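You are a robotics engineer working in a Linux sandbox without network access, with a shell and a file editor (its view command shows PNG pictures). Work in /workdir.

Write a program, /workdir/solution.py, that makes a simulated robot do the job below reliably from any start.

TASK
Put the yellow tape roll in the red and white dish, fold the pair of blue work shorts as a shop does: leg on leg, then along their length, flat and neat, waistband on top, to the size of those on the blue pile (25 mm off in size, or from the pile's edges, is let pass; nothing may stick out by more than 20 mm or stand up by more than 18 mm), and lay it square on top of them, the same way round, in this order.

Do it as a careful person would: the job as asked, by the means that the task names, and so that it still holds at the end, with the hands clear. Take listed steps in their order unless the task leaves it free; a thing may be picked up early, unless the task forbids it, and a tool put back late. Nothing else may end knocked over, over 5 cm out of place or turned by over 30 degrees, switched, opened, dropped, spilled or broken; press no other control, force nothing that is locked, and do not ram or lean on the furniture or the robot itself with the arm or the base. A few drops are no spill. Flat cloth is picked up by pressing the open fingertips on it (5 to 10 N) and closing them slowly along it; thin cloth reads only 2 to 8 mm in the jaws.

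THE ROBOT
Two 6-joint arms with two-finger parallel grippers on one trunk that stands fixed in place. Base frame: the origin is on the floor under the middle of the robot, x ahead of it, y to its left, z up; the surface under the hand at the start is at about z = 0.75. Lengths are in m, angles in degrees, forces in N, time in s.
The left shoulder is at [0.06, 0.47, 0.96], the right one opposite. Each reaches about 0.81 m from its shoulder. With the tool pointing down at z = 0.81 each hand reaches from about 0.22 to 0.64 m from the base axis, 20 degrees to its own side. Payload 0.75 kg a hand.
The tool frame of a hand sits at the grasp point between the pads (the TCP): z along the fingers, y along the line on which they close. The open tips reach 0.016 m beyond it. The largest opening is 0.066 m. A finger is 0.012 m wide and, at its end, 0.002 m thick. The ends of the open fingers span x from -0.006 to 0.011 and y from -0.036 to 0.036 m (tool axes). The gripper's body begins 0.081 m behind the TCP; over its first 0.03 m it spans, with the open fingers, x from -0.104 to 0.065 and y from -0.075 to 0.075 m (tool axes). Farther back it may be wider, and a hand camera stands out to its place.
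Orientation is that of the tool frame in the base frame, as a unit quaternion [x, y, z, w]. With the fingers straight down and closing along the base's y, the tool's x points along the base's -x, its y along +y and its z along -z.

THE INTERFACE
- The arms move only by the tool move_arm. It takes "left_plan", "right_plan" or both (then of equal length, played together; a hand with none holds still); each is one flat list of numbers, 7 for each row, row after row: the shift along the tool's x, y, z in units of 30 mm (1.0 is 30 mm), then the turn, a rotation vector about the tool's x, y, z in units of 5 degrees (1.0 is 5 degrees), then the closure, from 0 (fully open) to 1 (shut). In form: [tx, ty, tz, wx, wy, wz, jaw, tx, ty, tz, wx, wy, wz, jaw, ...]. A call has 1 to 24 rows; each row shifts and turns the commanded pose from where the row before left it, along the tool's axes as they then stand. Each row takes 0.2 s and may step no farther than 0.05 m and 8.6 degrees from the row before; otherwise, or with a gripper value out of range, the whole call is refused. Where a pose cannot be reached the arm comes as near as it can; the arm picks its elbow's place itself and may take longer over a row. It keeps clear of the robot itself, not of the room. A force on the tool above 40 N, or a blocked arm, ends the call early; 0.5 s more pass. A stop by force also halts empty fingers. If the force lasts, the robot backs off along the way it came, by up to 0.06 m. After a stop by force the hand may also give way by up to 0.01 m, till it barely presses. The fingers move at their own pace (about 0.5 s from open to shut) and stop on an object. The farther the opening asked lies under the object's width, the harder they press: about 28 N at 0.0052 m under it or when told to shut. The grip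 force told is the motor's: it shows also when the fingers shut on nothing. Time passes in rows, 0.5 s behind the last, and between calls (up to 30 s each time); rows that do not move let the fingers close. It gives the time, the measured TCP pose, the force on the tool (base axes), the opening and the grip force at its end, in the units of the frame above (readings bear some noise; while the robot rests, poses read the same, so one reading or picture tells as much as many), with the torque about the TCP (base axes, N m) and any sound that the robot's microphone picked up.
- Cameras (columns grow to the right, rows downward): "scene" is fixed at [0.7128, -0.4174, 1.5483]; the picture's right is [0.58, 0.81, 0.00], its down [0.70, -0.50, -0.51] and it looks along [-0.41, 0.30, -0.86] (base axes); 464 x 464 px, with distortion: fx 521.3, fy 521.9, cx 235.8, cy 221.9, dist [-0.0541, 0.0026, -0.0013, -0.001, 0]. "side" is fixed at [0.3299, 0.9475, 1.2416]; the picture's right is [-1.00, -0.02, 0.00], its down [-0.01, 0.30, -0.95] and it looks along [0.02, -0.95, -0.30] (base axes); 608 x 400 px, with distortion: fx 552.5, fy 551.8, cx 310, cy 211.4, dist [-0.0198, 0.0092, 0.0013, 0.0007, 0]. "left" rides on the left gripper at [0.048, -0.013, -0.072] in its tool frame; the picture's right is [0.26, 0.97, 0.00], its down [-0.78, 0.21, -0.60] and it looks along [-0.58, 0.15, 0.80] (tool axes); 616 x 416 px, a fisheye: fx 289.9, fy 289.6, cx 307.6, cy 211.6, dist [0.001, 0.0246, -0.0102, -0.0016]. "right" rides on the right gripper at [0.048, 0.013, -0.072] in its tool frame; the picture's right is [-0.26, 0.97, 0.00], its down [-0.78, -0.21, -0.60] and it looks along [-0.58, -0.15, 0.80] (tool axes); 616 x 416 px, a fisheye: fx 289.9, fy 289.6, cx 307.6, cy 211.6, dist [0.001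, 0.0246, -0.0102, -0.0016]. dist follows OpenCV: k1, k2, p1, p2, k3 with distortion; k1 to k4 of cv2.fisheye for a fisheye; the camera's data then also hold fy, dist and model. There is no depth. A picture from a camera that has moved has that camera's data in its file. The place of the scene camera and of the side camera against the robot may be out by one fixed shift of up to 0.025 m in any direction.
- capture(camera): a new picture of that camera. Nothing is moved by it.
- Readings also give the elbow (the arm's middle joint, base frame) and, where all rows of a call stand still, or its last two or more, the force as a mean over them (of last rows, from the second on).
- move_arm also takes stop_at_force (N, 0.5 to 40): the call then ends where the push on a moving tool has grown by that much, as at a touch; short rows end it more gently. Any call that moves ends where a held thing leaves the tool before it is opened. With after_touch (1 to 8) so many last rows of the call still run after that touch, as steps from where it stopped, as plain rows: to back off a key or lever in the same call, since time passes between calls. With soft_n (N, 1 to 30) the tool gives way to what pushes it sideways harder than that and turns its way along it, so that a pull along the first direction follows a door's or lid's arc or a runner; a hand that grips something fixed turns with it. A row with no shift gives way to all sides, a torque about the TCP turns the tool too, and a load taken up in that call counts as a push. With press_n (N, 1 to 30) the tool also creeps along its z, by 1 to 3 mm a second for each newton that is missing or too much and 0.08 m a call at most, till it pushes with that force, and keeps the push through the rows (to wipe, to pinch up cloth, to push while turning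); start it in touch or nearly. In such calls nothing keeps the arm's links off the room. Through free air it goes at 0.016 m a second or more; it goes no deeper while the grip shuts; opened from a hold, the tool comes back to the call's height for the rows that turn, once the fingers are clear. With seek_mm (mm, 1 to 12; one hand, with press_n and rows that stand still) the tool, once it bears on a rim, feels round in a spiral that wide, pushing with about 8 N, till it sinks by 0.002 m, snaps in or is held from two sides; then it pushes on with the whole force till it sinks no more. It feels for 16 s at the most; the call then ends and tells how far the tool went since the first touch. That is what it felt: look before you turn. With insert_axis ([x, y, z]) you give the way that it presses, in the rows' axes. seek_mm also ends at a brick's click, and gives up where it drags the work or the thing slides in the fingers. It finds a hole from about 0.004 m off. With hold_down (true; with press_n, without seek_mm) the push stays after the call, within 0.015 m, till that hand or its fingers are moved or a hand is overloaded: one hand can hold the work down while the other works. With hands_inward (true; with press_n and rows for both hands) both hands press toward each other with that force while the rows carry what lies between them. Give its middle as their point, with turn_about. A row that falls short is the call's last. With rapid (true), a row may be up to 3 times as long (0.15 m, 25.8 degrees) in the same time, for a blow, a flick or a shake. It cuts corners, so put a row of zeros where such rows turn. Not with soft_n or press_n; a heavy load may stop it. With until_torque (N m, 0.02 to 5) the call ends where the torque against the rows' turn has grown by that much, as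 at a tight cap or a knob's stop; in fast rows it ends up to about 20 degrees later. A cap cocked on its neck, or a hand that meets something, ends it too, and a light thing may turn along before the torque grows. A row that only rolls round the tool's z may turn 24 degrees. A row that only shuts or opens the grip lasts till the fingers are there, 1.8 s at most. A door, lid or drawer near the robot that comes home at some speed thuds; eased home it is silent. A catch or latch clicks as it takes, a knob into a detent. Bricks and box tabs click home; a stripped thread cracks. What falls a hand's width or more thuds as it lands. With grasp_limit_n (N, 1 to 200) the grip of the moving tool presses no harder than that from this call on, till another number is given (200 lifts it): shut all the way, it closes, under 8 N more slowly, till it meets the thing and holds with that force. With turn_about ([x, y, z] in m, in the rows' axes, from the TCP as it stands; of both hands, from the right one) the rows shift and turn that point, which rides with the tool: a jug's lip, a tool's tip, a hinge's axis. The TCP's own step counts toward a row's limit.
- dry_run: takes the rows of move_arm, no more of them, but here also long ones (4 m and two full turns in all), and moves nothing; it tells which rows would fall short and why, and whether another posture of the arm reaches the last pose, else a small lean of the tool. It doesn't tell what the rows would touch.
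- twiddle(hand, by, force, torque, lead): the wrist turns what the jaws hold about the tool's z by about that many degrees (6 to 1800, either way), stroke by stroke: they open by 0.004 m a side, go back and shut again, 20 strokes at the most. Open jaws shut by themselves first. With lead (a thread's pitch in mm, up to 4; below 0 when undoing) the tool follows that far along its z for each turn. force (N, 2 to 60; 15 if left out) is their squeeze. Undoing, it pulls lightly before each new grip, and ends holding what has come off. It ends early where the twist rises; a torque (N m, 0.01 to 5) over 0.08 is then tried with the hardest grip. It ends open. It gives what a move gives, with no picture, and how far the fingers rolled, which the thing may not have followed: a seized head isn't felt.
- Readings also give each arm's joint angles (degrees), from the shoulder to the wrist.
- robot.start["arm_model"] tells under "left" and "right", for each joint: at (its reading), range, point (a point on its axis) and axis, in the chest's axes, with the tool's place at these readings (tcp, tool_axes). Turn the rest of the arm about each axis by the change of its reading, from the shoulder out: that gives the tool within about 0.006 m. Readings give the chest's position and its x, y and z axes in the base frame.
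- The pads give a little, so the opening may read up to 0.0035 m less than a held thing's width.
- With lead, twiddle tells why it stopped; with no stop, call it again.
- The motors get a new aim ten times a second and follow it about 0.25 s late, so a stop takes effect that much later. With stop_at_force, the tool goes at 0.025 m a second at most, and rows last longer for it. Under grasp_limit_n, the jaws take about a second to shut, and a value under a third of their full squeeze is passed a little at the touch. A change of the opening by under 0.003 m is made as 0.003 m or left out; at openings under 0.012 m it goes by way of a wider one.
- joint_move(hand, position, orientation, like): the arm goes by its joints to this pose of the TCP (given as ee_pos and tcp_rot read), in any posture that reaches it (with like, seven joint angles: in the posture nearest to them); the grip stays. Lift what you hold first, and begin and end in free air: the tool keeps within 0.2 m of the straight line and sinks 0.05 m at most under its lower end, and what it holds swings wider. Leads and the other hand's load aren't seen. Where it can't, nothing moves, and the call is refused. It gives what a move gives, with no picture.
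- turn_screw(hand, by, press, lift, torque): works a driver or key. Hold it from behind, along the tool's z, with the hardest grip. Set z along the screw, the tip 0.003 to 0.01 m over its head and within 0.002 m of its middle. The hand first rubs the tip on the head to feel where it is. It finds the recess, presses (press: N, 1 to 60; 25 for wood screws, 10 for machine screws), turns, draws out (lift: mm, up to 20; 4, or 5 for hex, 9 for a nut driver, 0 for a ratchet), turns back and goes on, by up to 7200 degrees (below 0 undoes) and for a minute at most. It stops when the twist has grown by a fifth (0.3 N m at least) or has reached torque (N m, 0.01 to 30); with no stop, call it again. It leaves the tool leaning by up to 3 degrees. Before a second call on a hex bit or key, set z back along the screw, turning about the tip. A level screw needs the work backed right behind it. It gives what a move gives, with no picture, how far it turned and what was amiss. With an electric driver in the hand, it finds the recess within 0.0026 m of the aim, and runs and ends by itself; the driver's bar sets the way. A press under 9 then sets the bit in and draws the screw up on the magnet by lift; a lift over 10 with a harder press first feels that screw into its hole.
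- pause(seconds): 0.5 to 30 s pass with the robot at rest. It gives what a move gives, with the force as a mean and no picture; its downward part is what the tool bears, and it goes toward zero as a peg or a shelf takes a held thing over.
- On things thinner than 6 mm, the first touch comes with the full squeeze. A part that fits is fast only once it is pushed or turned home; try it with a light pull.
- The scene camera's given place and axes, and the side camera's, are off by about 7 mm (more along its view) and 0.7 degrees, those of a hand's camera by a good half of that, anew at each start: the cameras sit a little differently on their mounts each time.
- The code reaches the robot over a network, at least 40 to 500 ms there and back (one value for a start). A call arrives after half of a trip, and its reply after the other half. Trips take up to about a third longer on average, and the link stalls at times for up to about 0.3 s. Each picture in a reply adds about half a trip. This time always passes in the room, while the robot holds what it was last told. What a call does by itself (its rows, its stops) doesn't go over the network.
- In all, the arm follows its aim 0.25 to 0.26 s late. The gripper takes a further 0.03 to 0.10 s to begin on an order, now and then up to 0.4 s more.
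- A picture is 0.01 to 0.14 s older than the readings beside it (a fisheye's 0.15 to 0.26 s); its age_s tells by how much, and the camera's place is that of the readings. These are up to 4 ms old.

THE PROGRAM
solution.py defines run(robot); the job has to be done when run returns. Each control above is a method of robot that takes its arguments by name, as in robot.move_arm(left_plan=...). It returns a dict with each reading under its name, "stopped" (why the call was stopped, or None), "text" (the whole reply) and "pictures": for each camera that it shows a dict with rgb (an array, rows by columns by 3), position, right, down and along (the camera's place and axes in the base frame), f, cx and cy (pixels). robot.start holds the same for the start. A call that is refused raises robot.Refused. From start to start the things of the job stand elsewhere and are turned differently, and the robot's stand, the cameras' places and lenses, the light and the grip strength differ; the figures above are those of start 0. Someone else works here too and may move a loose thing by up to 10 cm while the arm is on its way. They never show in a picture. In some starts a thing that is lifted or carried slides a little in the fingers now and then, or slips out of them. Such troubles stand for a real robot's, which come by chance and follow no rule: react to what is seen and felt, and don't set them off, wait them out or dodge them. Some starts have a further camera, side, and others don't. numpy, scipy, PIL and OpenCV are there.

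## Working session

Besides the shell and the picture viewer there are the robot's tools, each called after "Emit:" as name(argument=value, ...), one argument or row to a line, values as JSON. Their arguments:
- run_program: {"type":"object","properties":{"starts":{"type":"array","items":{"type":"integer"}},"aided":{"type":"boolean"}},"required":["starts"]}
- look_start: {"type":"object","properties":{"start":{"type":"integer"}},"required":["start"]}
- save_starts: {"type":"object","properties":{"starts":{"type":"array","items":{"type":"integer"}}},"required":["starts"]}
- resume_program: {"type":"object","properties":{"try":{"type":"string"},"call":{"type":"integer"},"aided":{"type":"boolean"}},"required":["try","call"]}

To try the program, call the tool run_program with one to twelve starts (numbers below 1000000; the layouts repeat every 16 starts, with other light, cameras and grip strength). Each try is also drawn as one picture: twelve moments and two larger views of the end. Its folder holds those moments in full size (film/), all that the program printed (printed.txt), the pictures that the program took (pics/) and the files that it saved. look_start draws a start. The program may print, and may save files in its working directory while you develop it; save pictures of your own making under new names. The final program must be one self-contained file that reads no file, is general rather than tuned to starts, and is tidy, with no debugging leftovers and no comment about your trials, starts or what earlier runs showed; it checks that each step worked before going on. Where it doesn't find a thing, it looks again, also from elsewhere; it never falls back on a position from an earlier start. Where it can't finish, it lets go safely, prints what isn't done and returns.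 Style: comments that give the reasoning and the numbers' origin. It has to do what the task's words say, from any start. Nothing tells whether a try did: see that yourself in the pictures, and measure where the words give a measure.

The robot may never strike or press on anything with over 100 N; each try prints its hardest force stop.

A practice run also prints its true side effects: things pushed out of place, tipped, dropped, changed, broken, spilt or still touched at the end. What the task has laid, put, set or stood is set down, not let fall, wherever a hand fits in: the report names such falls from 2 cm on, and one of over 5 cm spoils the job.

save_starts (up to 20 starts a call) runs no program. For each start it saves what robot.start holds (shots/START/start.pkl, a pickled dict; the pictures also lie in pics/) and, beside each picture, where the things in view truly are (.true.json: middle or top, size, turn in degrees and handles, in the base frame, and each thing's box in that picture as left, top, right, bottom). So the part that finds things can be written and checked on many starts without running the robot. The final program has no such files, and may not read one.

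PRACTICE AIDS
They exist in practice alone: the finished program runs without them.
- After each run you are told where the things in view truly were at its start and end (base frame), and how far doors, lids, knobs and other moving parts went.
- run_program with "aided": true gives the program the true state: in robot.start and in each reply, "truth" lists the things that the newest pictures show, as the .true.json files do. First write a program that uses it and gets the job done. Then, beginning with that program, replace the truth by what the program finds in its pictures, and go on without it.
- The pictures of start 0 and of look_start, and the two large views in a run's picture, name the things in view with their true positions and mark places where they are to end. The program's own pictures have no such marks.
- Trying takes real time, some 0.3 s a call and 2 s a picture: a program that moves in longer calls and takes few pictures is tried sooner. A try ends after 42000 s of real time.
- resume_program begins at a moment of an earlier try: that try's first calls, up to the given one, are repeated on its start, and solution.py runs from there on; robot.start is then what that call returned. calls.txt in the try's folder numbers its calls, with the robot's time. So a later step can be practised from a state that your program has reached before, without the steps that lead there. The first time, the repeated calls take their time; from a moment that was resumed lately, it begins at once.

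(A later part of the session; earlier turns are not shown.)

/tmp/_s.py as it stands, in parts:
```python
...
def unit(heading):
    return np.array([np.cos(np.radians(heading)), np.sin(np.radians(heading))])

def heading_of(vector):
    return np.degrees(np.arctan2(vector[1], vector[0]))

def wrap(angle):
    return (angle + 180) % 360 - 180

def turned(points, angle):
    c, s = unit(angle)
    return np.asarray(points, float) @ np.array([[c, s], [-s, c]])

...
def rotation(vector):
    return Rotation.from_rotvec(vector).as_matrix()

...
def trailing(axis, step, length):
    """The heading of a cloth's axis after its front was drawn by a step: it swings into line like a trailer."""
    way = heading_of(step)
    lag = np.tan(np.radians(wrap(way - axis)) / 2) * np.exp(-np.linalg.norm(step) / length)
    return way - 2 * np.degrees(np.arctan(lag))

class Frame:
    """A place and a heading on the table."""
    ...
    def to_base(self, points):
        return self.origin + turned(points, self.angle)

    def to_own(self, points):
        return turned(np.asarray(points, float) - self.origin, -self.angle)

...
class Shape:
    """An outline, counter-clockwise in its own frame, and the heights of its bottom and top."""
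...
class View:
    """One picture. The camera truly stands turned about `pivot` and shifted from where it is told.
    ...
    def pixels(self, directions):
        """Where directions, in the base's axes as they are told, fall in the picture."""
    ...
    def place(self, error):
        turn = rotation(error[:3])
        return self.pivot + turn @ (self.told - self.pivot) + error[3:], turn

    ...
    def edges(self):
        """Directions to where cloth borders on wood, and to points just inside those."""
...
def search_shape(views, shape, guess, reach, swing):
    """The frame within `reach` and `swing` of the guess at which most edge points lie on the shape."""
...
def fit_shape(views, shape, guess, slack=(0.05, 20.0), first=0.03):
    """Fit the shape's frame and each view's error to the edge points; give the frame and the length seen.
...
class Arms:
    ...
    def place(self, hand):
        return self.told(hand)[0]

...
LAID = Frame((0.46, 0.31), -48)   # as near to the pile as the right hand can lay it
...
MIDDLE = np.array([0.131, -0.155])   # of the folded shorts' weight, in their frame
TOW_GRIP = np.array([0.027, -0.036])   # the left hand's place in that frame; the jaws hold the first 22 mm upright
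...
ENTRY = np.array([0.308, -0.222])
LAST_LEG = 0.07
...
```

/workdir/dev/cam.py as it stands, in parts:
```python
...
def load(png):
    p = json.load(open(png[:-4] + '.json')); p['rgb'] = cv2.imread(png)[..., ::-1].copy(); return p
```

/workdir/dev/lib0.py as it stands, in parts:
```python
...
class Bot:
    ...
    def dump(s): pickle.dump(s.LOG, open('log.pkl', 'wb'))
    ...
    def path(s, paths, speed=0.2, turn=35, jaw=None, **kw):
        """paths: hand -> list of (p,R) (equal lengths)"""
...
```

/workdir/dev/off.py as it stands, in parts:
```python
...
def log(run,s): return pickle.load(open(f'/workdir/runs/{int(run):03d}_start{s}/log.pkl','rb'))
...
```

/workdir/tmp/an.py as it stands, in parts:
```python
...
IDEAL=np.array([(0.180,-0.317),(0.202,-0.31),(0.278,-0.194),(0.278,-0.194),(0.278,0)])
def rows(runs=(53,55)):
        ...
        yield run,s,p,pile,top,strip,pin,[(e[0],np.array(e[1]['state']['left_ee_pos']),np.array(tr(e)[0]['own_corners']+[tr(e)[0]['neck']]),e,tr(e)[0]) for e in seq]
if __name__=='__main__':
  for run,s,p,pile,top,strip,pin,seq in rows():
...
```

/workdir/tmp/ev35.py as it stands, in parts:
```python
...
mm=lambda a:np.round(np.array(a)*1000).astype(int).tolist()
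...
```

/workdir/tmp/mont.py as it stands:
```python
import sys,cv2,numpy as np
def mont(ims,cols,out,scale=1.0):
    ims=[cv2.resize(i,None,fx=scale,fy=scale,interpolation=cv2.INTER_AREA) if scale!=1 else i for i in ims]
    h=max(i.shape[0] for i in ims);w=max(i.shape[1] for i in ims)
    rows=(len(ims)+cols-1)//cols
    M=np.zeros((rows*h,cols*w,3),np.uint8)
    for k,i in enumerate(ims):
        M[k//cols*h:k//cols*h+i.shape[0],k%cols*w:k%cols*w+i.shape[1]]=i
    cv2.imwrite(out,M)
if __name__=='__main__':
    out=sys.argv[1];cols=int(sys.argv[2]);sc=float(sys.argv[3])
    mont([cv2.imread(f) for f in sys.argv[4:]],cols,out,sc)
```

View /workdir/tmp/m.png

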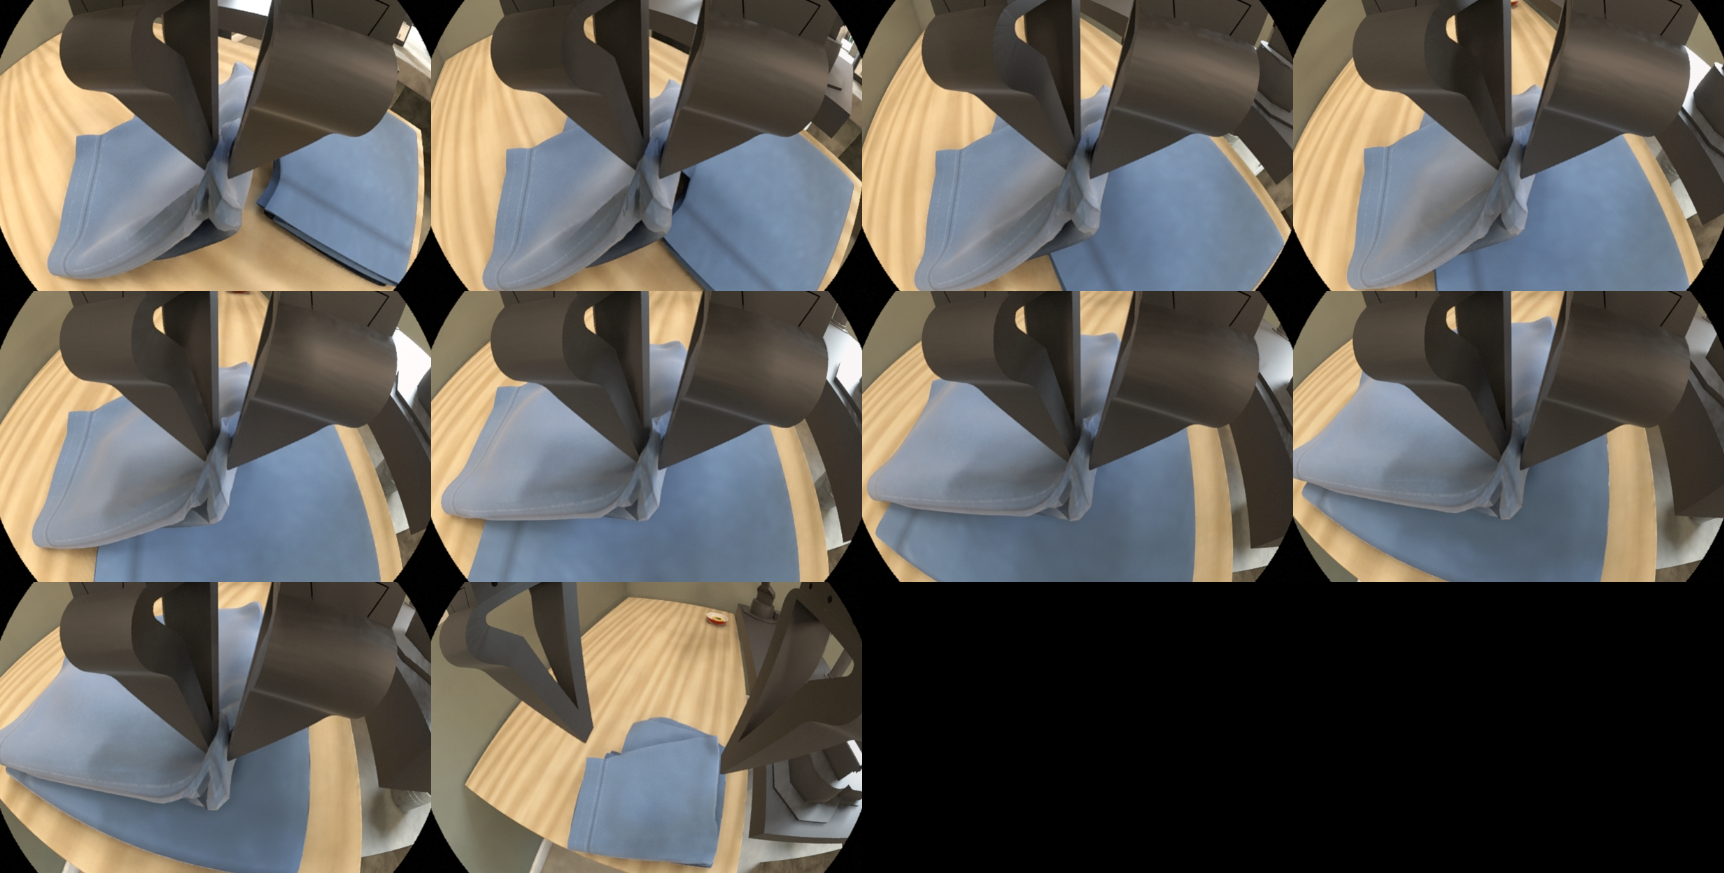

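```bash
cd /workdir; cat > tmp/an2.py <<'E'
import sys; sys.path.insert(0,'tmp')
from an import *
axis, length = heading_of(TOW_GRIP - MIDDLE), np.linalg.norm(TOW_GRIP - MIDDLE)
R=[]
for run,s,p,pile,top,strip,pin,seq in rows():
    def ang(h,q,base): return np.array([wrap(heading_of(q[k,:2]-h[:2])-heading_of(IDEAL[k]-TOW_GRIP)-base) for k in range(5)])
    tow=[x for x in seq if 'tow' in x[0]]; rel=[x for x in seq if 'follow' in x[0]][0]
    end=p.to_base(TOW_GRIP)
    pts=[seq[0][1][:2]]+[x[1][:2] for x in tow]+[end]
    model=[LAID.angle]
    for st in np.diff(pts,axis=0): model.append(trailing(model[-1]+axis,st,length)-axis)
    togo=[np.linalg.norm(x[1][:2]-end) for x in tow]
    dev=np.array([ang(x[1],x[2],m) for x,m in zip(tow,model[1:])])
    fin=ang(end,seq[-1][2],p.angle); endmodel=model[-1]-p.angle
    at=lambda d:np.array([np.interp(d,togo[::-1],dev[::-1,k]) for k in range(5)])
    R.append(dict(run=run,s=s,fin=fin,endmodel=endmodel,laid=ang(seq[0][1],seq[0][2],LAID.angle),**{'d%d'%round(1000*d):at(d) for d in (0.33,0.28,0.23,0.18,0.14,0.10,0.06)}))
    print(run,s,'model end %.1f'%endmodel,'fin %.1f top %.1f'%(fin.mean(),fin[2:].mean()),'dev(top)',np.round([at(d)[2:].mean() for d in (0.33,0.28,0.23,0.18,0.14,0.10,0.06)],1),'dev(hem)',np.round([at(d)[:2].mean() for d in (0.33,0.23,0.14,0.06)],1))
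for name,sel in (('all',slice(0,5)),('top',slice(2,5))):
  y=np.array([r['fin'][sel].mean()-r['endmodel'] for r in R]); print(name,'sd final',np.std([r['fin'][sel].mean() for r in R]),'vs model',y.mean(),y.std())
  for k in ['laid']+[k for k in R[0] if k[0]=='d']:
    x=np.array([r[k][3:].mean() for r in R]); c=np.polyfit(x,y,1); print('  ',k,'mean %.1f sd %.1f slope %.2f res %.2f'%(x.mean(),x.std(),c[0],np.std(y-np.polyval(c,x))))
E
python3 tmp/an2.py
```

```text
53 101 model end -1.0 fin -2.7 top -2.4 dev(top) [10.1 13.1 11.9  9.4  4.7  0.9 -1.4] dev(hem) [ 1.8 -0.  -2.3 -2.9]
53 104 model end 2.1 fin 1.0 top -1.3 dev(top) [13.5 14.6 13.6  9.3  3.5  0.8 -1.8] dev(hem) [11.   9.6  6.4  4. ]
53 118 model end -2.5 fin -0.4 top -1.2 dev(top) [12.  15.3 14.1 10.3  5.7  2.   0.7] dev(hem) [1.8 1.6 1.8 1.9]
53 125 model end -2.8 fin -0.2 top -0.7 dev(top) [12.5 15.8 15.5 11.8  6.5  3.   1.8] dev(hem) [5.8 4.9 3.4 2.5]
53 193 model end -0.4 fin -2.1 top -4.3 dev(top) [10.5 11.9 10.7  5.9  0.4 -1.9 -3.4] dev(hem) [5.4 2.7 1.5 1.3]
53 203 model end 1.3 fin 0.8 top -0.7 dev(top) [17.4 17.2 15.2  9.5  3.5  1.8 -0.2] dev(hem) [9.7 6.2 3.8 2.5]
53 212 model end 1.4 fin 2.3 top 2.9 dev(top) [18.6 19.8 19.2 14.3  8.1  5.4  3.8] dev(hem) [2.9 1.9 0.8 0.5]
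53 244 model end 1.4 fin 5.0 top 5.5 dev(top) [23.8 26.3 26.2 20.3 13.2  9.9  7.6] dev(hem) [ 9.  10.2  6.7  4.3]
53 260 model end 1.5 fin 0.6 top 2.0 dev(top) [18.7 20.2 18.8 13.9  7.6  4.6  2.8] dev(hem) [ 0.7 -1.1 -1.8 -1.5]
55 180 model end 2.2 fin -0.5 top -0.6 dev(top) [13.9 14.9 13.3  8.7  3.   0.6 -1.1] dev(hem) [ 3.8  0.7 -0.8 -1. ]
55 196 model end 4.3 fin 3.4 top 2.6 dev(top) [14.2 15.1 14.5 10.3  5.1  2.8  1.8] dev(hem) [4.8 3.9 2.6 1.8]
55 212 model end 1.9 fin 0.3 top -0.2 dev(top) [13.8 14.8 13.5  8.6  2.8  0.4 -0.9] dev(hem) [4.5 2.  0.5 0.1]
55 228 model end 1.2 fin 0.6 top 2.0 dev(top) [17.1 19.4 18.4 13.9  7.5  4.   2. ] dev(hem) [ 1.5 -0.1 -1.2 -1.7]
55 244 model end 1.4 fin 0.9 top 1.3 dev(top) [19.1 20.5 19.4 14.1  8.   4.5  2.9] dev(hem) [4.1 3.  1.4 0.5]
55 260 model end 1.4 fin 0.2 top 0.4 dev(top) [15.7 17.8 17.  12.6  6.4  3.4  0.9] dev(hem) [ 4.3  4.2  1.9 -0.1]
55 276 model end 1.8 fin 3.4 top 5.1 dev(top) [22.  23.5 23.  17.9 11.4  8.4  6.7] dev(hem) [4.  2.9 1.8 0.4]
55 292 model end 0.2 fin -0.1 top -0.3 dev(top) [15.8 18.2 16.9 11.9  5.8  2.7  0.5] dev(hem) [ 1.7  1.4  0.1 -0.2]
55 308 model end 1.2 fin 6.6 top 7.9 dev(top) [25.1 28.1 28.2 21.7 14.9 12.5  9.8] dev(hem) [7.1 8.9 6.4 4.8]
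55 324 model end -1.6 fin -3.3 top -3.8 dev(top) [14.5 16.4 14.6 10.1  4.4  0.8 -0.9] dev(hem) [ 3.7  1.1 -0.8 -1. ]
55 340 model end 0.4 fin -2.9 top -3.0 dev(top) [14.9 15.8 13.5  8.8  3.4  0.3 -1.2] dev(hem) [ 1.3 -1.8 -2.6 -2.5]
55 356 model end -0.2 fin -2.1 top -1.1 dev(top) [15.6 16.5 14.9 10.2  4.4  1.6  0.4] dev(hem) [ 1.7 -1.9 -2.9 -2.7]
all sd final 2.501675185819133 vs model -0.19819593995240853 2.116845401820727
   laid mean 1.3 sd 3.3 slope 0.26 res 1.92
   d330 mean 17.1 sd 4.2 slope 0.28 res 1.77
   d280 mean 19.1 sd 4.2 slope 0.34 res 1.58
   d230 mean 17.8 sd 4.6 slope 0.33 res 1.47
   d180 mean 12.6 sd 4.0 slope 0.39 res 1.43
   d140 mean 6.3 sd 3.5 slope 0.46 res 1.35
   d100 mean 3.2 sd 3.5 slope 0.46 res 1.36
   d60 mean 1.2 sd 3.3 slope 0.50 res 1.32
top sd final 3.02974226056899 vs model -0.2471517248632433 2.6530699996422262
   laid mean 1.3 sd 3.3 slope 0.47 res 2.13
   d330 mean 17.1 sd 4.2 slope 0.42 res 1.98
   d280 mean 19.1 sd 4.2 slope 0.50 res 1.64
   d230 mean 17.8 sd 4.6 slope 0.48 res 1.51
   d180 mean 12.6 sd 4.0 slope 0.57 res 1.37
   d140 mean 6.3 sd 3.5 slope 0.67 res 1.22
   d100 mean 3.2 sd 3.5 slope 0.65 res 1.36
   d60 mean 1.2 sd 3.3 slope 0.71 res 1.24
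```

```bash
cd /workdir; cat > tmp/an3.py <<'E'
import sys; sys.path.insert(0,'tmp')
from an import *
BAND=Shape([(0.248,-0.195),(0.278,-0.194),(0.278,0),(0.248,0)],0.753,float(sys.argv[1]) if len(sys.argv)>1 else 0.765)
MID=np.array([0.278,-0.097])
E=[]
for run,s,p,pile,top,strip,pin,seq in rows():
    end=p.to_base(TOW_GRIP); out=[]
    for name,h,q,e,o in seq:
        if 'tow' not in name: continue
        togo=np.linalg.norm(h[:2]-end)
        if not 0.11<togo<0.29: continue
        r=e[1]; st=r['state']; tw,doubt=r['twist']
        v=View('left',r['pictures']['left'],np.r_[tw,0,0,0],np.r_[doubt,[0.003]*3],(h,Rotation.from_quat(st['left_tcp_rot']).as_matrix()),st['left_gripper_width'])
        m=r['_state']['mounts']['left']
        if m: v.told+=Rotation.from_quat(st['left_tcp_rot']).as_matrix()@np.median(m,0)
        tm=(q[4,:2]+q[2:4,:2].mean(0))/2
        yaw=heading_of(-(rotation(tw)@Rotation.from_quat(st['left_tcp_rot']).as_matrix())[:,0])
        a=pile.angle-np.interp(togo,[0.1,0.3],[0,10]); guess=Frame(h[:2]+turned(0.85*(MID-TOW_GRIP),a)-turned(MID,a),a)
        f,seen=fit_shape([v],BAND,search_shape([v],BAND,guess,0.06,20),first=0.015)
        err=wrap(heading_of(f.to_base(MID)-h[:2])-heading_of(tm-h[:2]))
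        E.append((togo,err,seen,np.linalg.norm(tm-h[:2]),heading_of(tm-h[:2])-heading_of(MID-TOW_GRIP)-p.angle,f.angle-p.angle))
        out.append('%.2f: err %+.1f dr %+d seen %.2f'%(togo,err,1000*(np.linalg.norm(f.to_base(MID)-h[:2])-np.linalg.norm(tm-h[:2])),seen))
    print(run,s,' | '.join(out))
E=np.array(E); np.set_printoptions(precision=3)
for lo,hi in((0.11,0.15),(0.15,0.19),(0.19,0.24),(0.24,0.29)):
    k=(E[:,0]>=lo)&(E[:,0]<hi); print(lo,hi,k.sum(),'mean',E[k].mean(0),'sd',E[k].std(0))
E
python3 tmp/an3.py
```

```text
53 101 0.25: err -6.3 dr -5 seen 0.13 | 0.20: err +5.0 dr -14 seen 0.12 | 0.16: err -6.5 dr -10 seen 0.14 | 0.13: err +12.4 dr -90 seen 0.11
53 104 0.26: err +2.3 dr +6 seen 0.24 | 0.22: err +2.3 dr +5 seen 0.24 | 0.17: err +2.8 dr +4 seen 0.21 | 0.14: err +3.3 dr +0 seen 0.17
53 118 0.26: err -0.6 dr -5 seen 0.22 | 0.21: err -1.2 dr -7 seen 0.20 | 0.16: err -2.2 dr -9 seen 0.17 | 0.12: err -3.4 dr -18 seen 0.15
53 125 0.26: err +1.1 dr -10 seen 0.18 | 0.21: err -11.5 dr +0 seen 0.17 | 0.16: err -1.2 dr -12 seen 0.16 | 0.12: err +12.0 dr -74 seen 0.07
53 193 0.26: err -0.3 dr +2 seen 0.19 | 0.22: err -0.4 dr +2 seen 0.19 | 0.18: err +10.6 dr -7 seen 0.13 | 0.14: err +17.2 dr -79 seen 0.07
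53 203 0.26: err +0.5 dr +0 seen 0.23 | 0.22: err +1.0 dr -2 seen 0.23 | 0.18: err -5.0 dr +2 seen 0.15 | 0.14: err +2.7 dr -81 seen 0.05
53 212 0.26: err -3.2 dr -5 seen 0.21 | 0.21: err -3.7 dr -6 seen 0.20 | 0.17: err -2.4 dr -5 seen 0.17 | 0.13: err +4.0 dr -78 seen 0.06
53 244 0.25: err +0.5 dr -7 seen 0.22 | 0.20: err +0.4 dr -8 seen 0.23 | 0.17: err +0.2 dr -10 seen 0.18 | 0.13: err +11.9 dr -57 seen 0.07
53 260 0.26: err -0.6 dr -8 seen 0.25 | 0.21: err -1.3 dr -8 seen 0.23 | 0.17: err -1.0 dr -7 seen 0.21 | 0.14: err -1.2 dr -11 seen 0.17
55 180 0.25: err -2.1 dr +0 seen 0.20 | 0.20: err -1.7 dr -1 seen 0.19 | 0.17: err +2.2 dr -7 seen 0.15 | 0.13: err +4.8 dr -83 seen 0.06
55 196 0.25: err -2.1 dr -3 seen 0.22 | 0.21: err -2.9 dr -6 seen 0.20 | 0.17: err -2.1 dr -6 seen 0.18 | 0.13: err -2.3 dr -14 seen 0.13
55 212 0.26: err -0.9 dr +0 seen 0.19 | 0.21: err -0.8 dr -3 seen 0.22 | 0.17: err -1.3 dr -3 seen 0.18 | 0.13: err +4.2 dr -85 seen 0.05
55 228 0.26: err -0.4 dr +4 seen 0.25 | 0.21: err -0.3 dr +3 seen 0.25 | 0.17: err -0.9 dr -2 seen 0.21 | 0.13: err -1.2 dr -7 seen 0.17
55 244 0.25: err +0.4 dr -6 seen 0.22 | 0.20: err +0.1 dr -8 seen 0.20 | 0.16: err -6.8 dr -1 seen 0.16 | 0.13: err +20.1 dr -74 seen 0.07
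55 260 0.26: err -3.1 dr -4 seen 0.22 | 0.21: err -2.8 dr -5 seen 0.22 | 0.17: err -1.7 dr -7 seen 0.18 | 0.14: err -2.4 dr -6 seen 0.16
55 276 0.25: err -1.8 dr +4 seen 0.25 | 0.21: err -1.3 dr +1 seen 0.25 | 0.17: err -2.0 dr -1 seen 0.22 | 0.14: err +3.1 dr -11 seen 0.13
55 292 0.26: err -2.8 dr -4 seen 0.23 | 0.21: err -2.9 dr -4 seen 0.21 | 0.17: err -3.0 dr -5 seen 0.19 | 0.13: err +19.5 dr -86 seen 0.08
55 308 0.26: err -2.4 dr -4 seen 0.21 | 0.21: err -3.0 dr -3 seen 0.22 | 0.17: err -4.2 dr -2 seen 0.20 | 0.14: err -7.3 dr +0 seen 0.13
55 324 0.26: err -3.1 dr -2 seen 0.18 | 0.21: err -8.0 dr +0 seen 0.15 | 0.17: err -6.4 dr +0 seen 0.12 | 0.13: err +24.4 dr -85 seen 0.09
55 340 0.25: err -3.5 dr -8 seen 0.17 | 0.20: err -12.1 dr +4 seen 0.14 | 0.16: err -12.0 dr +6 seen 0.10 | 0.13: err +16.3 dr -78 seen 0.07
55 356 0.25: err -1.8 dr -6 seen 0.23 | 0.20: err -1.9 dr -7 seen 0.22 | 0.16: err +3.8 dr -12 seen 0.15 | 0.13: err +23.4 dr -85 seen 0.07
0.11 0.15 21 mean [ 0.132  7.678  0.101  0.235 -5.353 -2.465] sd [0.005 9.395 0.042 0.005 3.971 8.883]
0.15 0.19 21 mean [ 0.168 -1.86   0.17   0.218 -7.217 -7.48 ] sd [0.005 4.459 0.031 0.004 4.304 5.178]
0.19 0.24 21 mean [  0.207  -2.24    0.204   0.199 -10.653 -10.785] sd [0.004 3.953 0.034 0.006 5.134 4.667]
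0.24 0.29 21 mean [  0.256  -1.427   0.211   0.195 -22.772 -25.367] sd [0.005 1.906 0.029 0.006 5.351 4.962]
```

```bash
cd /workdir; cat > tmp/an4.py <<'E'
import sys; sys.path.insert(0,'tmp')
from an import *
from mont import mont
def tview(e,h):
    r=e[1]; st=r['state']; tw,doubt=r['twist']; A=Rotation.from_quat(st['left_tcp_rot']).as_matrix()
    v=View('left',r['pictures']['left'],np.r_[tw,0,0,0],np.r_[doubt,[0.003]*3],(h,A),st['left_gripper_width'])
    m=r['_state']['mounts']['left']
    if m: v.told+=A@np.median(m,0)
    return v
if __name__=='__main__':
  ims=[]
  for run,s,p,pile,top,strip,pin,seq in rows():
    if (run,s) not in((53,101),(53,104),(53,125),(53,193),(53,244),(55,308),(55,324),(55,340),(55,228),(55,356),(53,203),(53,118)): continue
    end=p.to_base(TOW_GRIP)
    name,h,q,e,o=min([x for x in seq if 'tow' in x[0]],key=lambda x:abs(np.linalg.norm(x[1][:2]-end)-0.21))
    v=tview(e,h); im=np.clip(255*(e[1]['pictures']['left']['rgb'][...,::-1]/255.)**0.8,0,255).astype(np.uint8).copy()
    for px in v.pixels(v.edges()[0]): cv2.circle(im,tuple(px.astype(int).tolist()),1,(0,255,255),-1)
    c,t=v.place(v.error)
    for px in v.pixels((q[2:]-c)@t): cv2.circle(im,tuple(px.astype(int).tolist()),3,(0,0,255),-1)
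    im=im[::-1,::-1][100:416,0:400].copy(); cv2.putText(im,'%d z%s'%(s,mm(q[2:,2]-0.75)),(3,18),0,0.6,(0,255,255),2); ims.append(im)
  mont(ims,4,'tmp/m.png')
E
python3 tmp/an4.py
```

```text
(no output)
```

View /workdir/tmp/m.png

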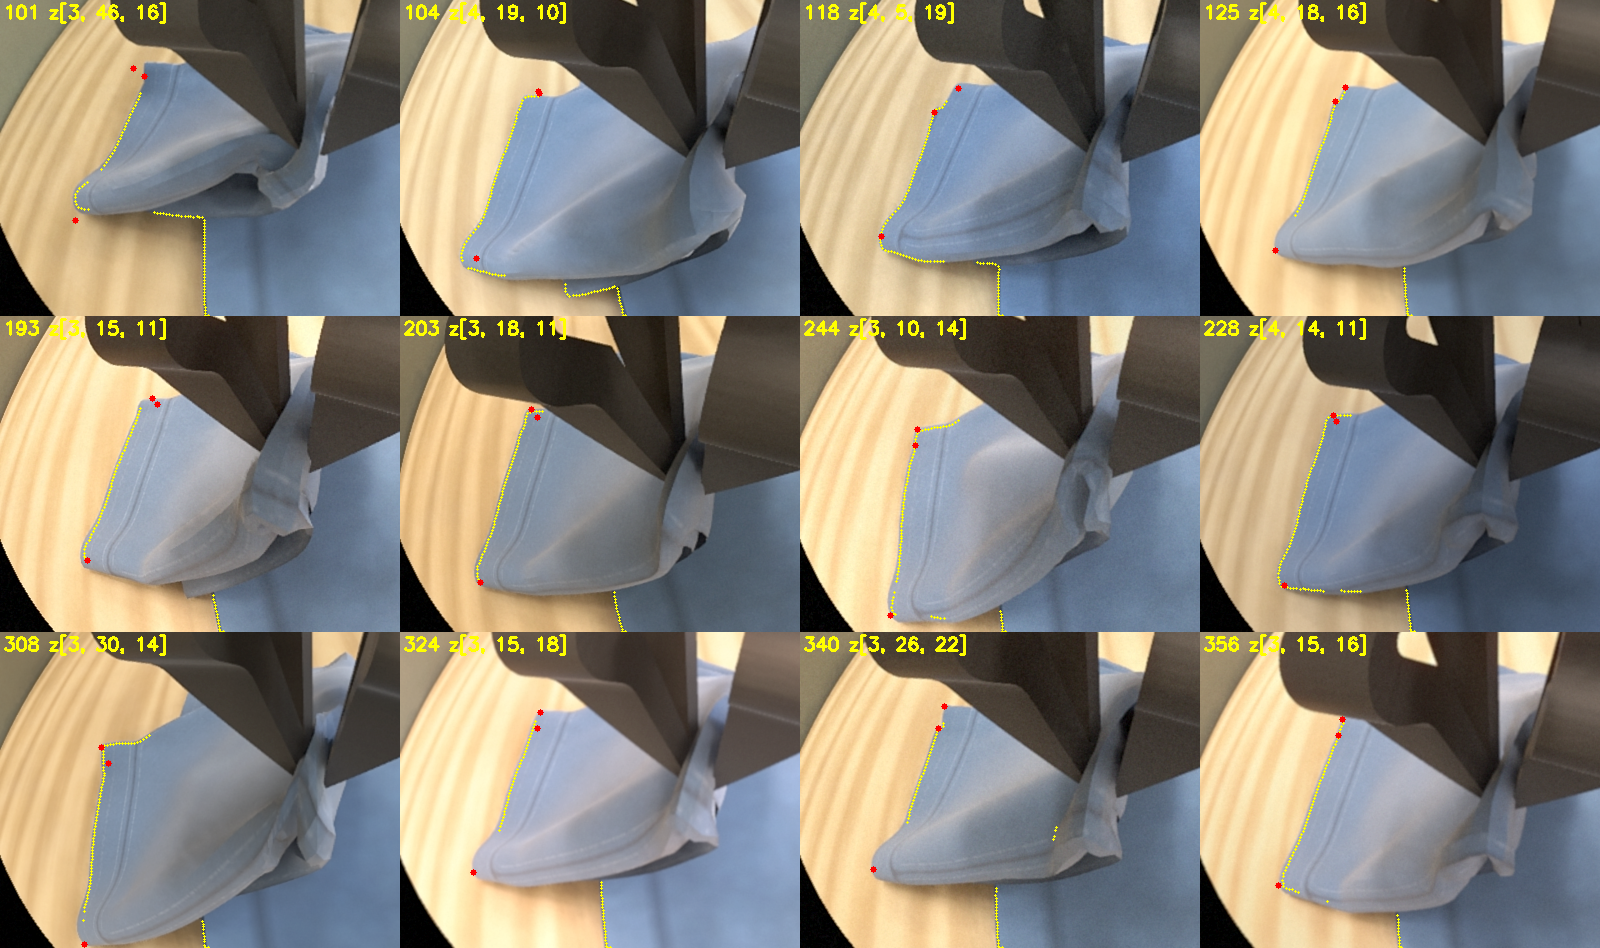

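```bash
cd /workdir; cat > tmp/an5.py <<'E'
import sys; sys.path.insert(0,'tmp')
from an4 import *
axis, length = heading_of(TOW_GRIP - MIDDLE), np.linalg.norm(TOW_GRIP - MIDDLE)
BAND=Shape([(0.278,-0.194),(0.278,0)],0.753,0.762); MID=np.array([0.278,-0.097])
R=[]
for run,s,p,pile,top,strip,pin,seq in rows():
    ang=lambda h,q,base: np.array([wrap(heading_of(q[k,:2]-h[:2])-heading_of(IDEAL[k]-TOW_GRIP)-base) for k in range(5)])
    tow=[x for x in seq if 'tow' in x[0]]
    L=log(run,s); rel=[e for e in L if e[0].startswith('move draw_onto') and e[1]['left_gripper_width']>0.02][0][1]; end=np.array(rel['left_ee_pos'][:2])
    pts=[seq[0][1][:2]]+[x[1][:2] for x in tow]+[end]; model=[LAID.angle]
    for st in np.diff(pts,axis=0): model.append(trailing(model[-1]+axis,st,length)-axis)
    fin=ang(p.to_base(TOW_GRIP),seq[-1][2],p.angle); F=[]
    for x,m in zip(tow,model[1:]):
        togo=np.linalg.norm(x[1][:2]-end)
        if not 0.11<togo<0.33: continue
        h=x[1]; v=tview(x[3],h); a=m+np.interp(togo,[0.12,0.23],[5,15]); guess=Frame(h[:2]+turned(0.78*(MID-TOW_GRIP),a)-turned(MID,a),a)
        f,seen=fit_shape([v],BAND,search_shape([v],BAND,guess,0.05,20),(0.02,10),first=0.015)
        q=x[2]; F.append((togo,f.angle-m,heading_of(q[4,:2]-q[2:4,:2].mean(0))-90-m,seen,0.278-f.to_own(h[:2])[0]))
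    F=np.array(F)[::-1]; at=lambda d,k:np.interp(d,F[:,0],F[:,k])
    start=seq[0][1][:2]; neck=np.array([0.278,0]); skew=heading_of(top.to_base(neck)-start)-heading_of(neck-TOW_GRIP)-LAID.angle
    R.append(dict(run=run,s=s,fin=fin,em=model[-1]-pile.angle,F=F,skew=skew,fit={d:at(d,1) for d in(0.26,0.21,0.17,0.14)},true={d:at(d,2) for d in(0.26,0.21,0.17,0.14)}))
    print(run,s,'em %.1f fin %.1f top %.1f'%(R[-1]['em'],fin.mean(),fin[2:].mean()),'fit',np.array(list(R[-1]['fit'].values())),'true',np.array(list(R[-1]['true'].values())),'seen',mm(F[::-1,3]),'dist',mm(F[::-1,4]))
pickle.dump(R,open('tmp/an5.pkl','wb'))
for name,sel in (('all',slice(0,5)),('top',slice(2,5)),('neck',slice(4,5))):
  y=np.array([r['fin'][sel].mean()-r['em'] for r in R]); print(name,'sd final %.2f'%np.std([r['fin'][sel].mean() for r in R]),'vs model %.2f %.2f'%(y.mean(),y.std()))
  x=np.array([r['skew'] for r in R]); c=np.polyfit(x,y,1); print('   skew slope %.2f res %.2f'%(c[0],np.std(y-np.polyval(c,x))))
  for kind in('fit','true'):
   for d in(0.26,0.21,0.17,0.14):
    x=np.array([r[kind][d] for r in R]); c=np.polyfit(x,y,1); print('  ',kind,d,'mean %.1f sd %.1f slope %.2f res %.2f'%(x.mean(),x.std(),c[0],np.std(y-np.polyval(c,x))))
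E
python3 tmp/an5.py
```

```text
53 101 em -0.8 fin -2.7 top -2.4 fit [10.1 11.6 -3.7  4.8] true [ 9.3 10.6 10.9  7.1] seen [110, 130, 130, 130, 110] dist [204, 203, 202, 217, 156]
53 104 em 2.1 fin 1.0 top -1.3 fit [15.5 14.5 10.3  7.4] true [11.6 10.2  6.1  2.5] seen [170, 180, 170, 170, 130] dist [201, 200, 204, 219, 233]
53 118 em -0.7 fin -0.4 top -1.2 fit [ 10.2   9.8  -1.  -11.8] true [11.7  9.7  6.4  2. ] seen [190, 190, 180, 150, 120] dist [197, 191, 196, 214, 219]
53 125 em -1.5 fin -0.2 top -0.7 fit [13.  13.8  8.   6.8] true [10.5 10.7  7.5  3.2] seen [180, 160, 160, 160, 60] dist [193, 191, 191, 209, 167]
53 193 em 1.8 fin -2.1 top -4.3 fit [12.3 12.8 11.1 15.3] true [10.   8.7  3.6 -1.1] seen [170, 170, 180, 130, 60] dist [189, 186, 189, 206, 150]
53 203 em 1.1 fin 0.8 top -0.7 fit [17.3 16.4 12.4 16.1] true [16.1 14.3  8.8  3.9] seen [190, 180, 190, 130, 90] dist [188, 191, 189, 208, 139]
53 212 em -0.5 fin 2.3 top 2.9 fit [18.9 19.9 15.2 10.4] true [16.8 17.2 14.1  9.2] seen [150, 170, 140, 140, 80] dist [187, 182, 184, 202, 148]
53 244 em -1.5 fin 5.0 top 5.5 fit [25.4 26.3 20.1 13. ] true [25.1 25.8 20.2 14.8] seen [180, 190, 190, 190, 170, 40] dist [184, 177, 177, 178, 200, 150]
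53 260 em -0.7 fin 0.6 top 2.0 fit [16.9 17.8 12.   5.5] true [17.5 16.6 13.7  8.3] seen [190, 190, 150, 180, 150] dist [186, 184, 187, 204, 219]
55 180 em 1.4 fin -0.5 top -0.6 fit [14.6 14.3  9.2  9.8] true [13.3 13.3  8.7  3.6] seen [180, 180, 180, 130, 90] dist [191, 191, 192, 211, 148]
55 196 em 1.2 fin 3.4 top 2.6 fit [16.3 16.9 11.9 11.8] true [13.8 13.8 11.5  7.6] seen [190, 160, 170, 170, 160, 60] dist [188, 184, 182, 182, 202, 146]
55 212 em 1.6 fin 0.3 top -0.2 fit [10.  14.3  3.4  8.9] true [13.4 13.4  7.9  2.5] seen [150, 140, 190, 170, 50] dist [196, 197, 193, 218, 149]
55 228 em -0.1 fin 0.6 top 2.0 fit [16.7 17.2 10.6  5.9] true [15.4 16.  11.8  6.3] seen [190, 190, 190, 190, 150] dist [194, 198, 197, 213, 229]
55 244 em -1.1 fin 0.9 top 1.3 fit [21.1 21.4 16.2 12.8] true [19.3 18.9 14.7 10. ] seen [190, 180, 180, 150, 140, 50] dist [183, 176, 176, 177, 199, 157]
55 260 em 0.7 fin 0.2 top 0.4 fit [13.8 14.7  8.9  3.4] true [14.5 14.1 10.4  5.8] seen [170, 170, 180, 150, 140] dist [195, 194, 194, 211, 228]
55 276 em -1.7 fin 3.4 top 5.1 fit [21.8 22.7 18.  13.8] true [21.2 21.9 18.5 13.5] seen [180, 180, 190, 190, 190, 140] dist [196, 188, 188, 189, 207, 217]
55 292 em -0.0 fin -0.1 top -0.3 fit [13.1 12.4  8.   7.9] true [14.6 13.4  9.6  4.9] seen [170, 160, 170, 140, 80] dist [196, 196, 198, 214, 154]
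55 308 em -0.4 fin 6.6 top 7.9 fit [25.6 26.7 22.5 20.2] true [24.5 26.  21.4 17. ] seen [170, 180, 190, 140, 130] dist [189, 189, 189, 206, 212]
55 324 em -2.0 fin -3.3 top -3.8 fit [17.3 17.3 12.8 10.1] true [14.  12.6  9.7  5. ] seen [150, 180, 160, 130, 80] dist [195, 193, 191, 209, 156]
55 340 em -1.1 fin -2.9 top -3.0 fit [16.4 16.4 22.8 14.9] true [13.5 12.1  9.1  5.1] seen [170, 160, 140, 50, 80] dist [180, 180, 182, 125, 157]
55 356 em -0.3 fin -2.1 top -1.1 fit [14.8 13.2  7.1  7.2] true [13.9 13.1  8.3  3. ] seen [190, 190, 180, 140, 70] dist [188, 186, 190, 214, 155]
all sd final 2.50 vs model 0.63 2.79
   skew slope 0.58 res 2.06
   fit 0.26 mean 16.2 sd 4.3 slope 0.52 res 1.62
   fit 0.21 mean 16.7 sd 4.4 slope 0.54 res 1.47
   fit 0.17 mean 11.2 sd 6.6 slope 0.24 res 2.32
   fit 0.14 mean 9.2 sd 6.3 slope 0.12 res 2.68
   true 0.26 mean 15.2 sd 4.2 slope 0.58 res 1.39
   true 0.21 mean 14.9 sd 4.7 slope 0.53 res 1.25
   true 0.17 mean 11.1 sd 4.5 slope 0.56 res 1.19
   true 0.14 mean 6.4 sd 4.4 slope 0.57 res 1.18
top sd final 3.03 vs model 0.58 3.51
   skew slope 0.74 res 2.55
   fit 0.26 mean 16.2 sd 4.3 slope 0.64 res 2.15
   fit 0.21 mean 16.7 sd 4.4 slope 0.66 res 1.95
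   fit 0.17 mean 11.2 sd 6.6 slope 0.28 res 2.98
   fit 0.14 mean 9.2 sd 6.3 slope 0.13 res 3.41
   true 0.26 mean 15.2 sd 4.2 slope 0.73 res 1.72
   true 0.21 mean 14.9 sd 4.7 slope 0.68 res 1.43
   true 0.17 mean 11.1 sd 4.5 slope 0.74 res 1.15
   true 0.14 mean 6.4 sd 4.4 slope 0.74 res 1.26
neck sd final 3.18 vs model -0.09 3.53
   skew slope 0.75 res 2.57
   fit 0.26 mean 16.2 sd 4.3 slope 0.67 res 2.01
   fit 0.21 mean 16.7 sd 4.4 slope 0.68 res 1.87
   fit 0.17 mean 11.2 sd 6.6 slope 0.31 res 2.87
   fit 0.14 mean 9.2 sd 6.3 slope 0.17 res 3.35
   true 0.26 mean 15.2 sd 4.2 slope 0.75 res 1.64
   true 0.21 mean 14.9 sd 4.7 slope 0.69 res 1.40
   true 0.17 mean 11.1 sd 4.5 slope 0.71 res 1.46
   true 0.14 mean 6.4 sd 4.4 slope 0.72 res 1.58
```

```bash
cd /workdir; cat > tmp/an6.py <<'E'
import sys; sys.path.insert(0,'tmp')
from an import *
R=pickle.load(open('tmp/an5.pkl','rb'))
for name,sel in (('all',slice(0,5)),('top',slice(2,5))):
    y=np.array([r['fin'][sel].mean() for r in R]); X=np.array([[r['em'],(r['fit'][0.21]+r['fit'][0.26])/2-16.5,r['skew'],1] for r in R])
    for cols in([0,1,3],[0,1,2,3]):
        c=np.linalg.lstsq(X[:,cols],y,rcond=None)[0]; print(name,cols,np.round(c,2).tolist(),'res %.2f'%np.std(y-X[:,cols]@c))
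axis, length = heading_of(TOW_GRIP - MIDDLE), np.linalg.norm(TOW_GRIP - MIDDLE)
def hs(a,places):
    A=[a]
    for st in np.diff(places,axis=0): A.append(trailing(A[-1]+axis,st,length)-axis)
    return A
for px,pa in((0.36,2),(0.35,6),(0.49,6),(0.455,-4)):
    p=Frame(np.array((px,0.53))+turned([-0.139,0.1585],pa),pa); start=LAID.to_base((0,-0.04)); entry,end=p.to_base([ENTRY,TOW_GRIP])
    kn=lambda h:end-LAST_LEG*unit(pa+h)
    h0=min(np.arange(100,170,0.5),key=lambda h:abs(hs(LAID.angle,[start,entry,kn(h),end])[-1]-pa))
    d=kn(h0)-entry; here=kn(h0)-0.15*d/np.linalg.norm(d); a=hs(LAID.angle,[start,entry,here])[-1]
    print(px,pa,'h0',h0,'leg %.3f'%np.linalg.norm(d),[(h,round(hs(a,[here,kn(h),end])[-1]-pa,1)) for h in(80,90,100,110,120,130,140,150,160,170,180)])
for s in(180,196,228):
    L=log(53,s); i=[k for k,e in enumerate(L) if e[0]=='frames'][0]; top=Frame(*L[i][1]['top'])
    start=np.array([e for e in L[:i] if e[0].startswith('move')][-1][1]['left_ee_pos'][:2]); neck=np.array([0.278,0])
    print(s,'skew %.1f'%(heading_of(top.to_base(neck)-start)-heading_of(neck-TOW_GRIP)-LAID.angle),'angle %.1f'%(top.angle-LAID.angle),'grip in top',mm(top.to_own(start)))
for run,s,p,pile,top,strip,pin,seq in rows(): print(s,'%.1f'%(top.angle-LAID.angle),mm(top.to_own(seq[0][1][:2])),end='; ')
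E
python3 tmp/an6.py; cat tmp/cf.py | head -40
```

```text
all [0, 1, 3] [0.68, 0.5, 0.61] res 1.47
all [0, 1, 2, 3] [1.03, 0.43, 0.25, 0.6] res 1.38
top [0, 1, 3] [0.23, 0.58, 0.52] res 1.82
top [0, 1, 2, 3] [0.55, 0.52, 0.22, 0.5] res 1.76
0.36 2 h0 130.0 leg 0.271 [(80, np.float64(-7.1)), (90, np.float64(-5.9)), (100, np.float64(-4.6)), (110, np.float64(-3.2)), (120, np.float64(-1.6)), (130, np.float64(0.0)), (140, np.float64(1.8)), (150, np.float64(3.5)), (160, np.float64(5.3)), (170, np.float64(7.0)), (180, np.float64(-351.3))]
0.35 6 h0 132.0 leg 0.270 [(80, np.float64(-7.4)), (90, np.float64(-6.3)), (100, np.float64(-5.0)), (110, np.float64(-3.5)), (120, np.float64(-2.0)), (130, np.float64(-0.3)), (140, np.float64(1.4)), (150, np.float64(3.2)), (160, np.float64(5.0)), (170, np.float64(6.7)), (180, np.float64(-351.6))]
0.49 6 h0 156.0 leg 0.268 [(80, np.float64(-11.6)), (90, np.float64(-10.6)), (100, np.float64(-9.4)), (110, np.float64(-8.0)), (120, np.float64(-6.4)), (130, np.float64(-4.8)), (140, np.float64(-3.0)), (150, np.float64(-1.2)), (160, np.float64(0.7)), (170, np.float64(2.5)), (180, np.float64(-355.7))]
0.455 -4 h0 140.5 leg 0.267 [(80, np.float64(-8.9)), (90, np.float64(-7.8)), (100, np.float64(-6.5)), (110, np.float64(-5.1)), (120, np.float64(-3.5)), (130, np.float64(-1.8)), (140, np.float64(-0.1)), (150, np.float64(1.7)), (160, np.float64(3.5)), (170, np.float64(5.3)), (180, np.float64(7.0))]
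180 skew 16.5 angle 9.5 grip in top [54, -61]
196 skew 23.8 angle 22.6 grip in top [75, -34]
228 skew 10.6 angle 5.3 grip in top [40, -57]
101 -0.2 [26, -24]; 104 -1.2 [23, -39]; 118 0.8 [19, -42]; 125 2.5 [23, -39]; 193 -2.8 [26, -34]; 203 0.5 [38, -25]; 212 7.9 [46, -14]; 244 8.8 [51, -14]; 260 11.4 [42, -4]; 180 -3.4 [41, -28]; 196 -1.0 [52, -16]; 212 -1.9 [35, -26]; 228 1.1 [32, -31]; 244 7.3 [52, -14]; 260 1.9 [33, -29]; 276 6.8 [53, -26]; 292 3.0 [32, -26]; 308 6.3 [46, -23]; 324 3.1 [33, -22]; 340 7.5 [41, -12]; 356 -1.4 [34, -22]; import sys,re; sys.path.insert(0,'dev'); sys.path.insert(0,'tmp')
from off import *
LAID=Frame((0.46,0.31),-48)
def vw(r,cam):
    st=r['state']; tw=r['twist']
    if cam in HANDS: return View(cam,r['pictures'][cam],np.r_[tw[0],0,0,0],np.r_[tw[1],[0.003]*3],(np.array(st[cam+'_ee_pos']),Rotation.from_quat(st[cam+'_tcp_rot']).as_matrix()),st[cam+'_gripper_width'])
    return View(cam,r['pictures'][cam],*tw)
ims=[]
def draw(name,views,top):
    im=np.full((300,300,3),255,np.uint8); px=lambda p:np.round((np.array(p)*[1,-1]+(0.15,0.12))*560).astype(np.int32)
    cv2.polylines(im,[px(FOLDED)],True,(0,160,0),1); out=[]
    for v,c in zip(views,((255,0,0),(0,0,255))):
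        P=top.to_own(Border(v,BAND_CORNER).points())
        for p in px(P): cv2.circle(im,tuple(int(x) for x in p),1,c,-1)
    cv2.putText(im,name,(5,15),0,0.5,(0,0,0),1); ims.append(im)
if __name__=='__main__':
  for run,ss in ((34,starts(34)),(31,starts(31)[:9])):
    for s in ss:
        L=log(run,s); views=[vw([e for e in L if e[0].startswith('cap %s check_fold'%c)][-1][1],c) for c in ('right','scene')]
        top,seen=fit_shape(views,BAND_CORNER,search_shape(views,BAND_CORNER,LAID,0.06,15)); draw('%d/%d'%(run,s),views,top)
  for run in (46,47,48):
    L=log(run,180); views=[vw([e for e in L if e[0].startswith('cap scene laid')][-1][1],'scene')]
    top,seen=fit_shape(views,BAND_CORNER,search_shape(views,BAND_CORNER,LAID,0.06,15)); draw('%d/180 %.2f'%(run,seen),views,top)
  cv2.imwrite('tmp/m.png',np.vstack([np.hstack(ims[i:i+6]) for i in range(0,24,6)]))
```

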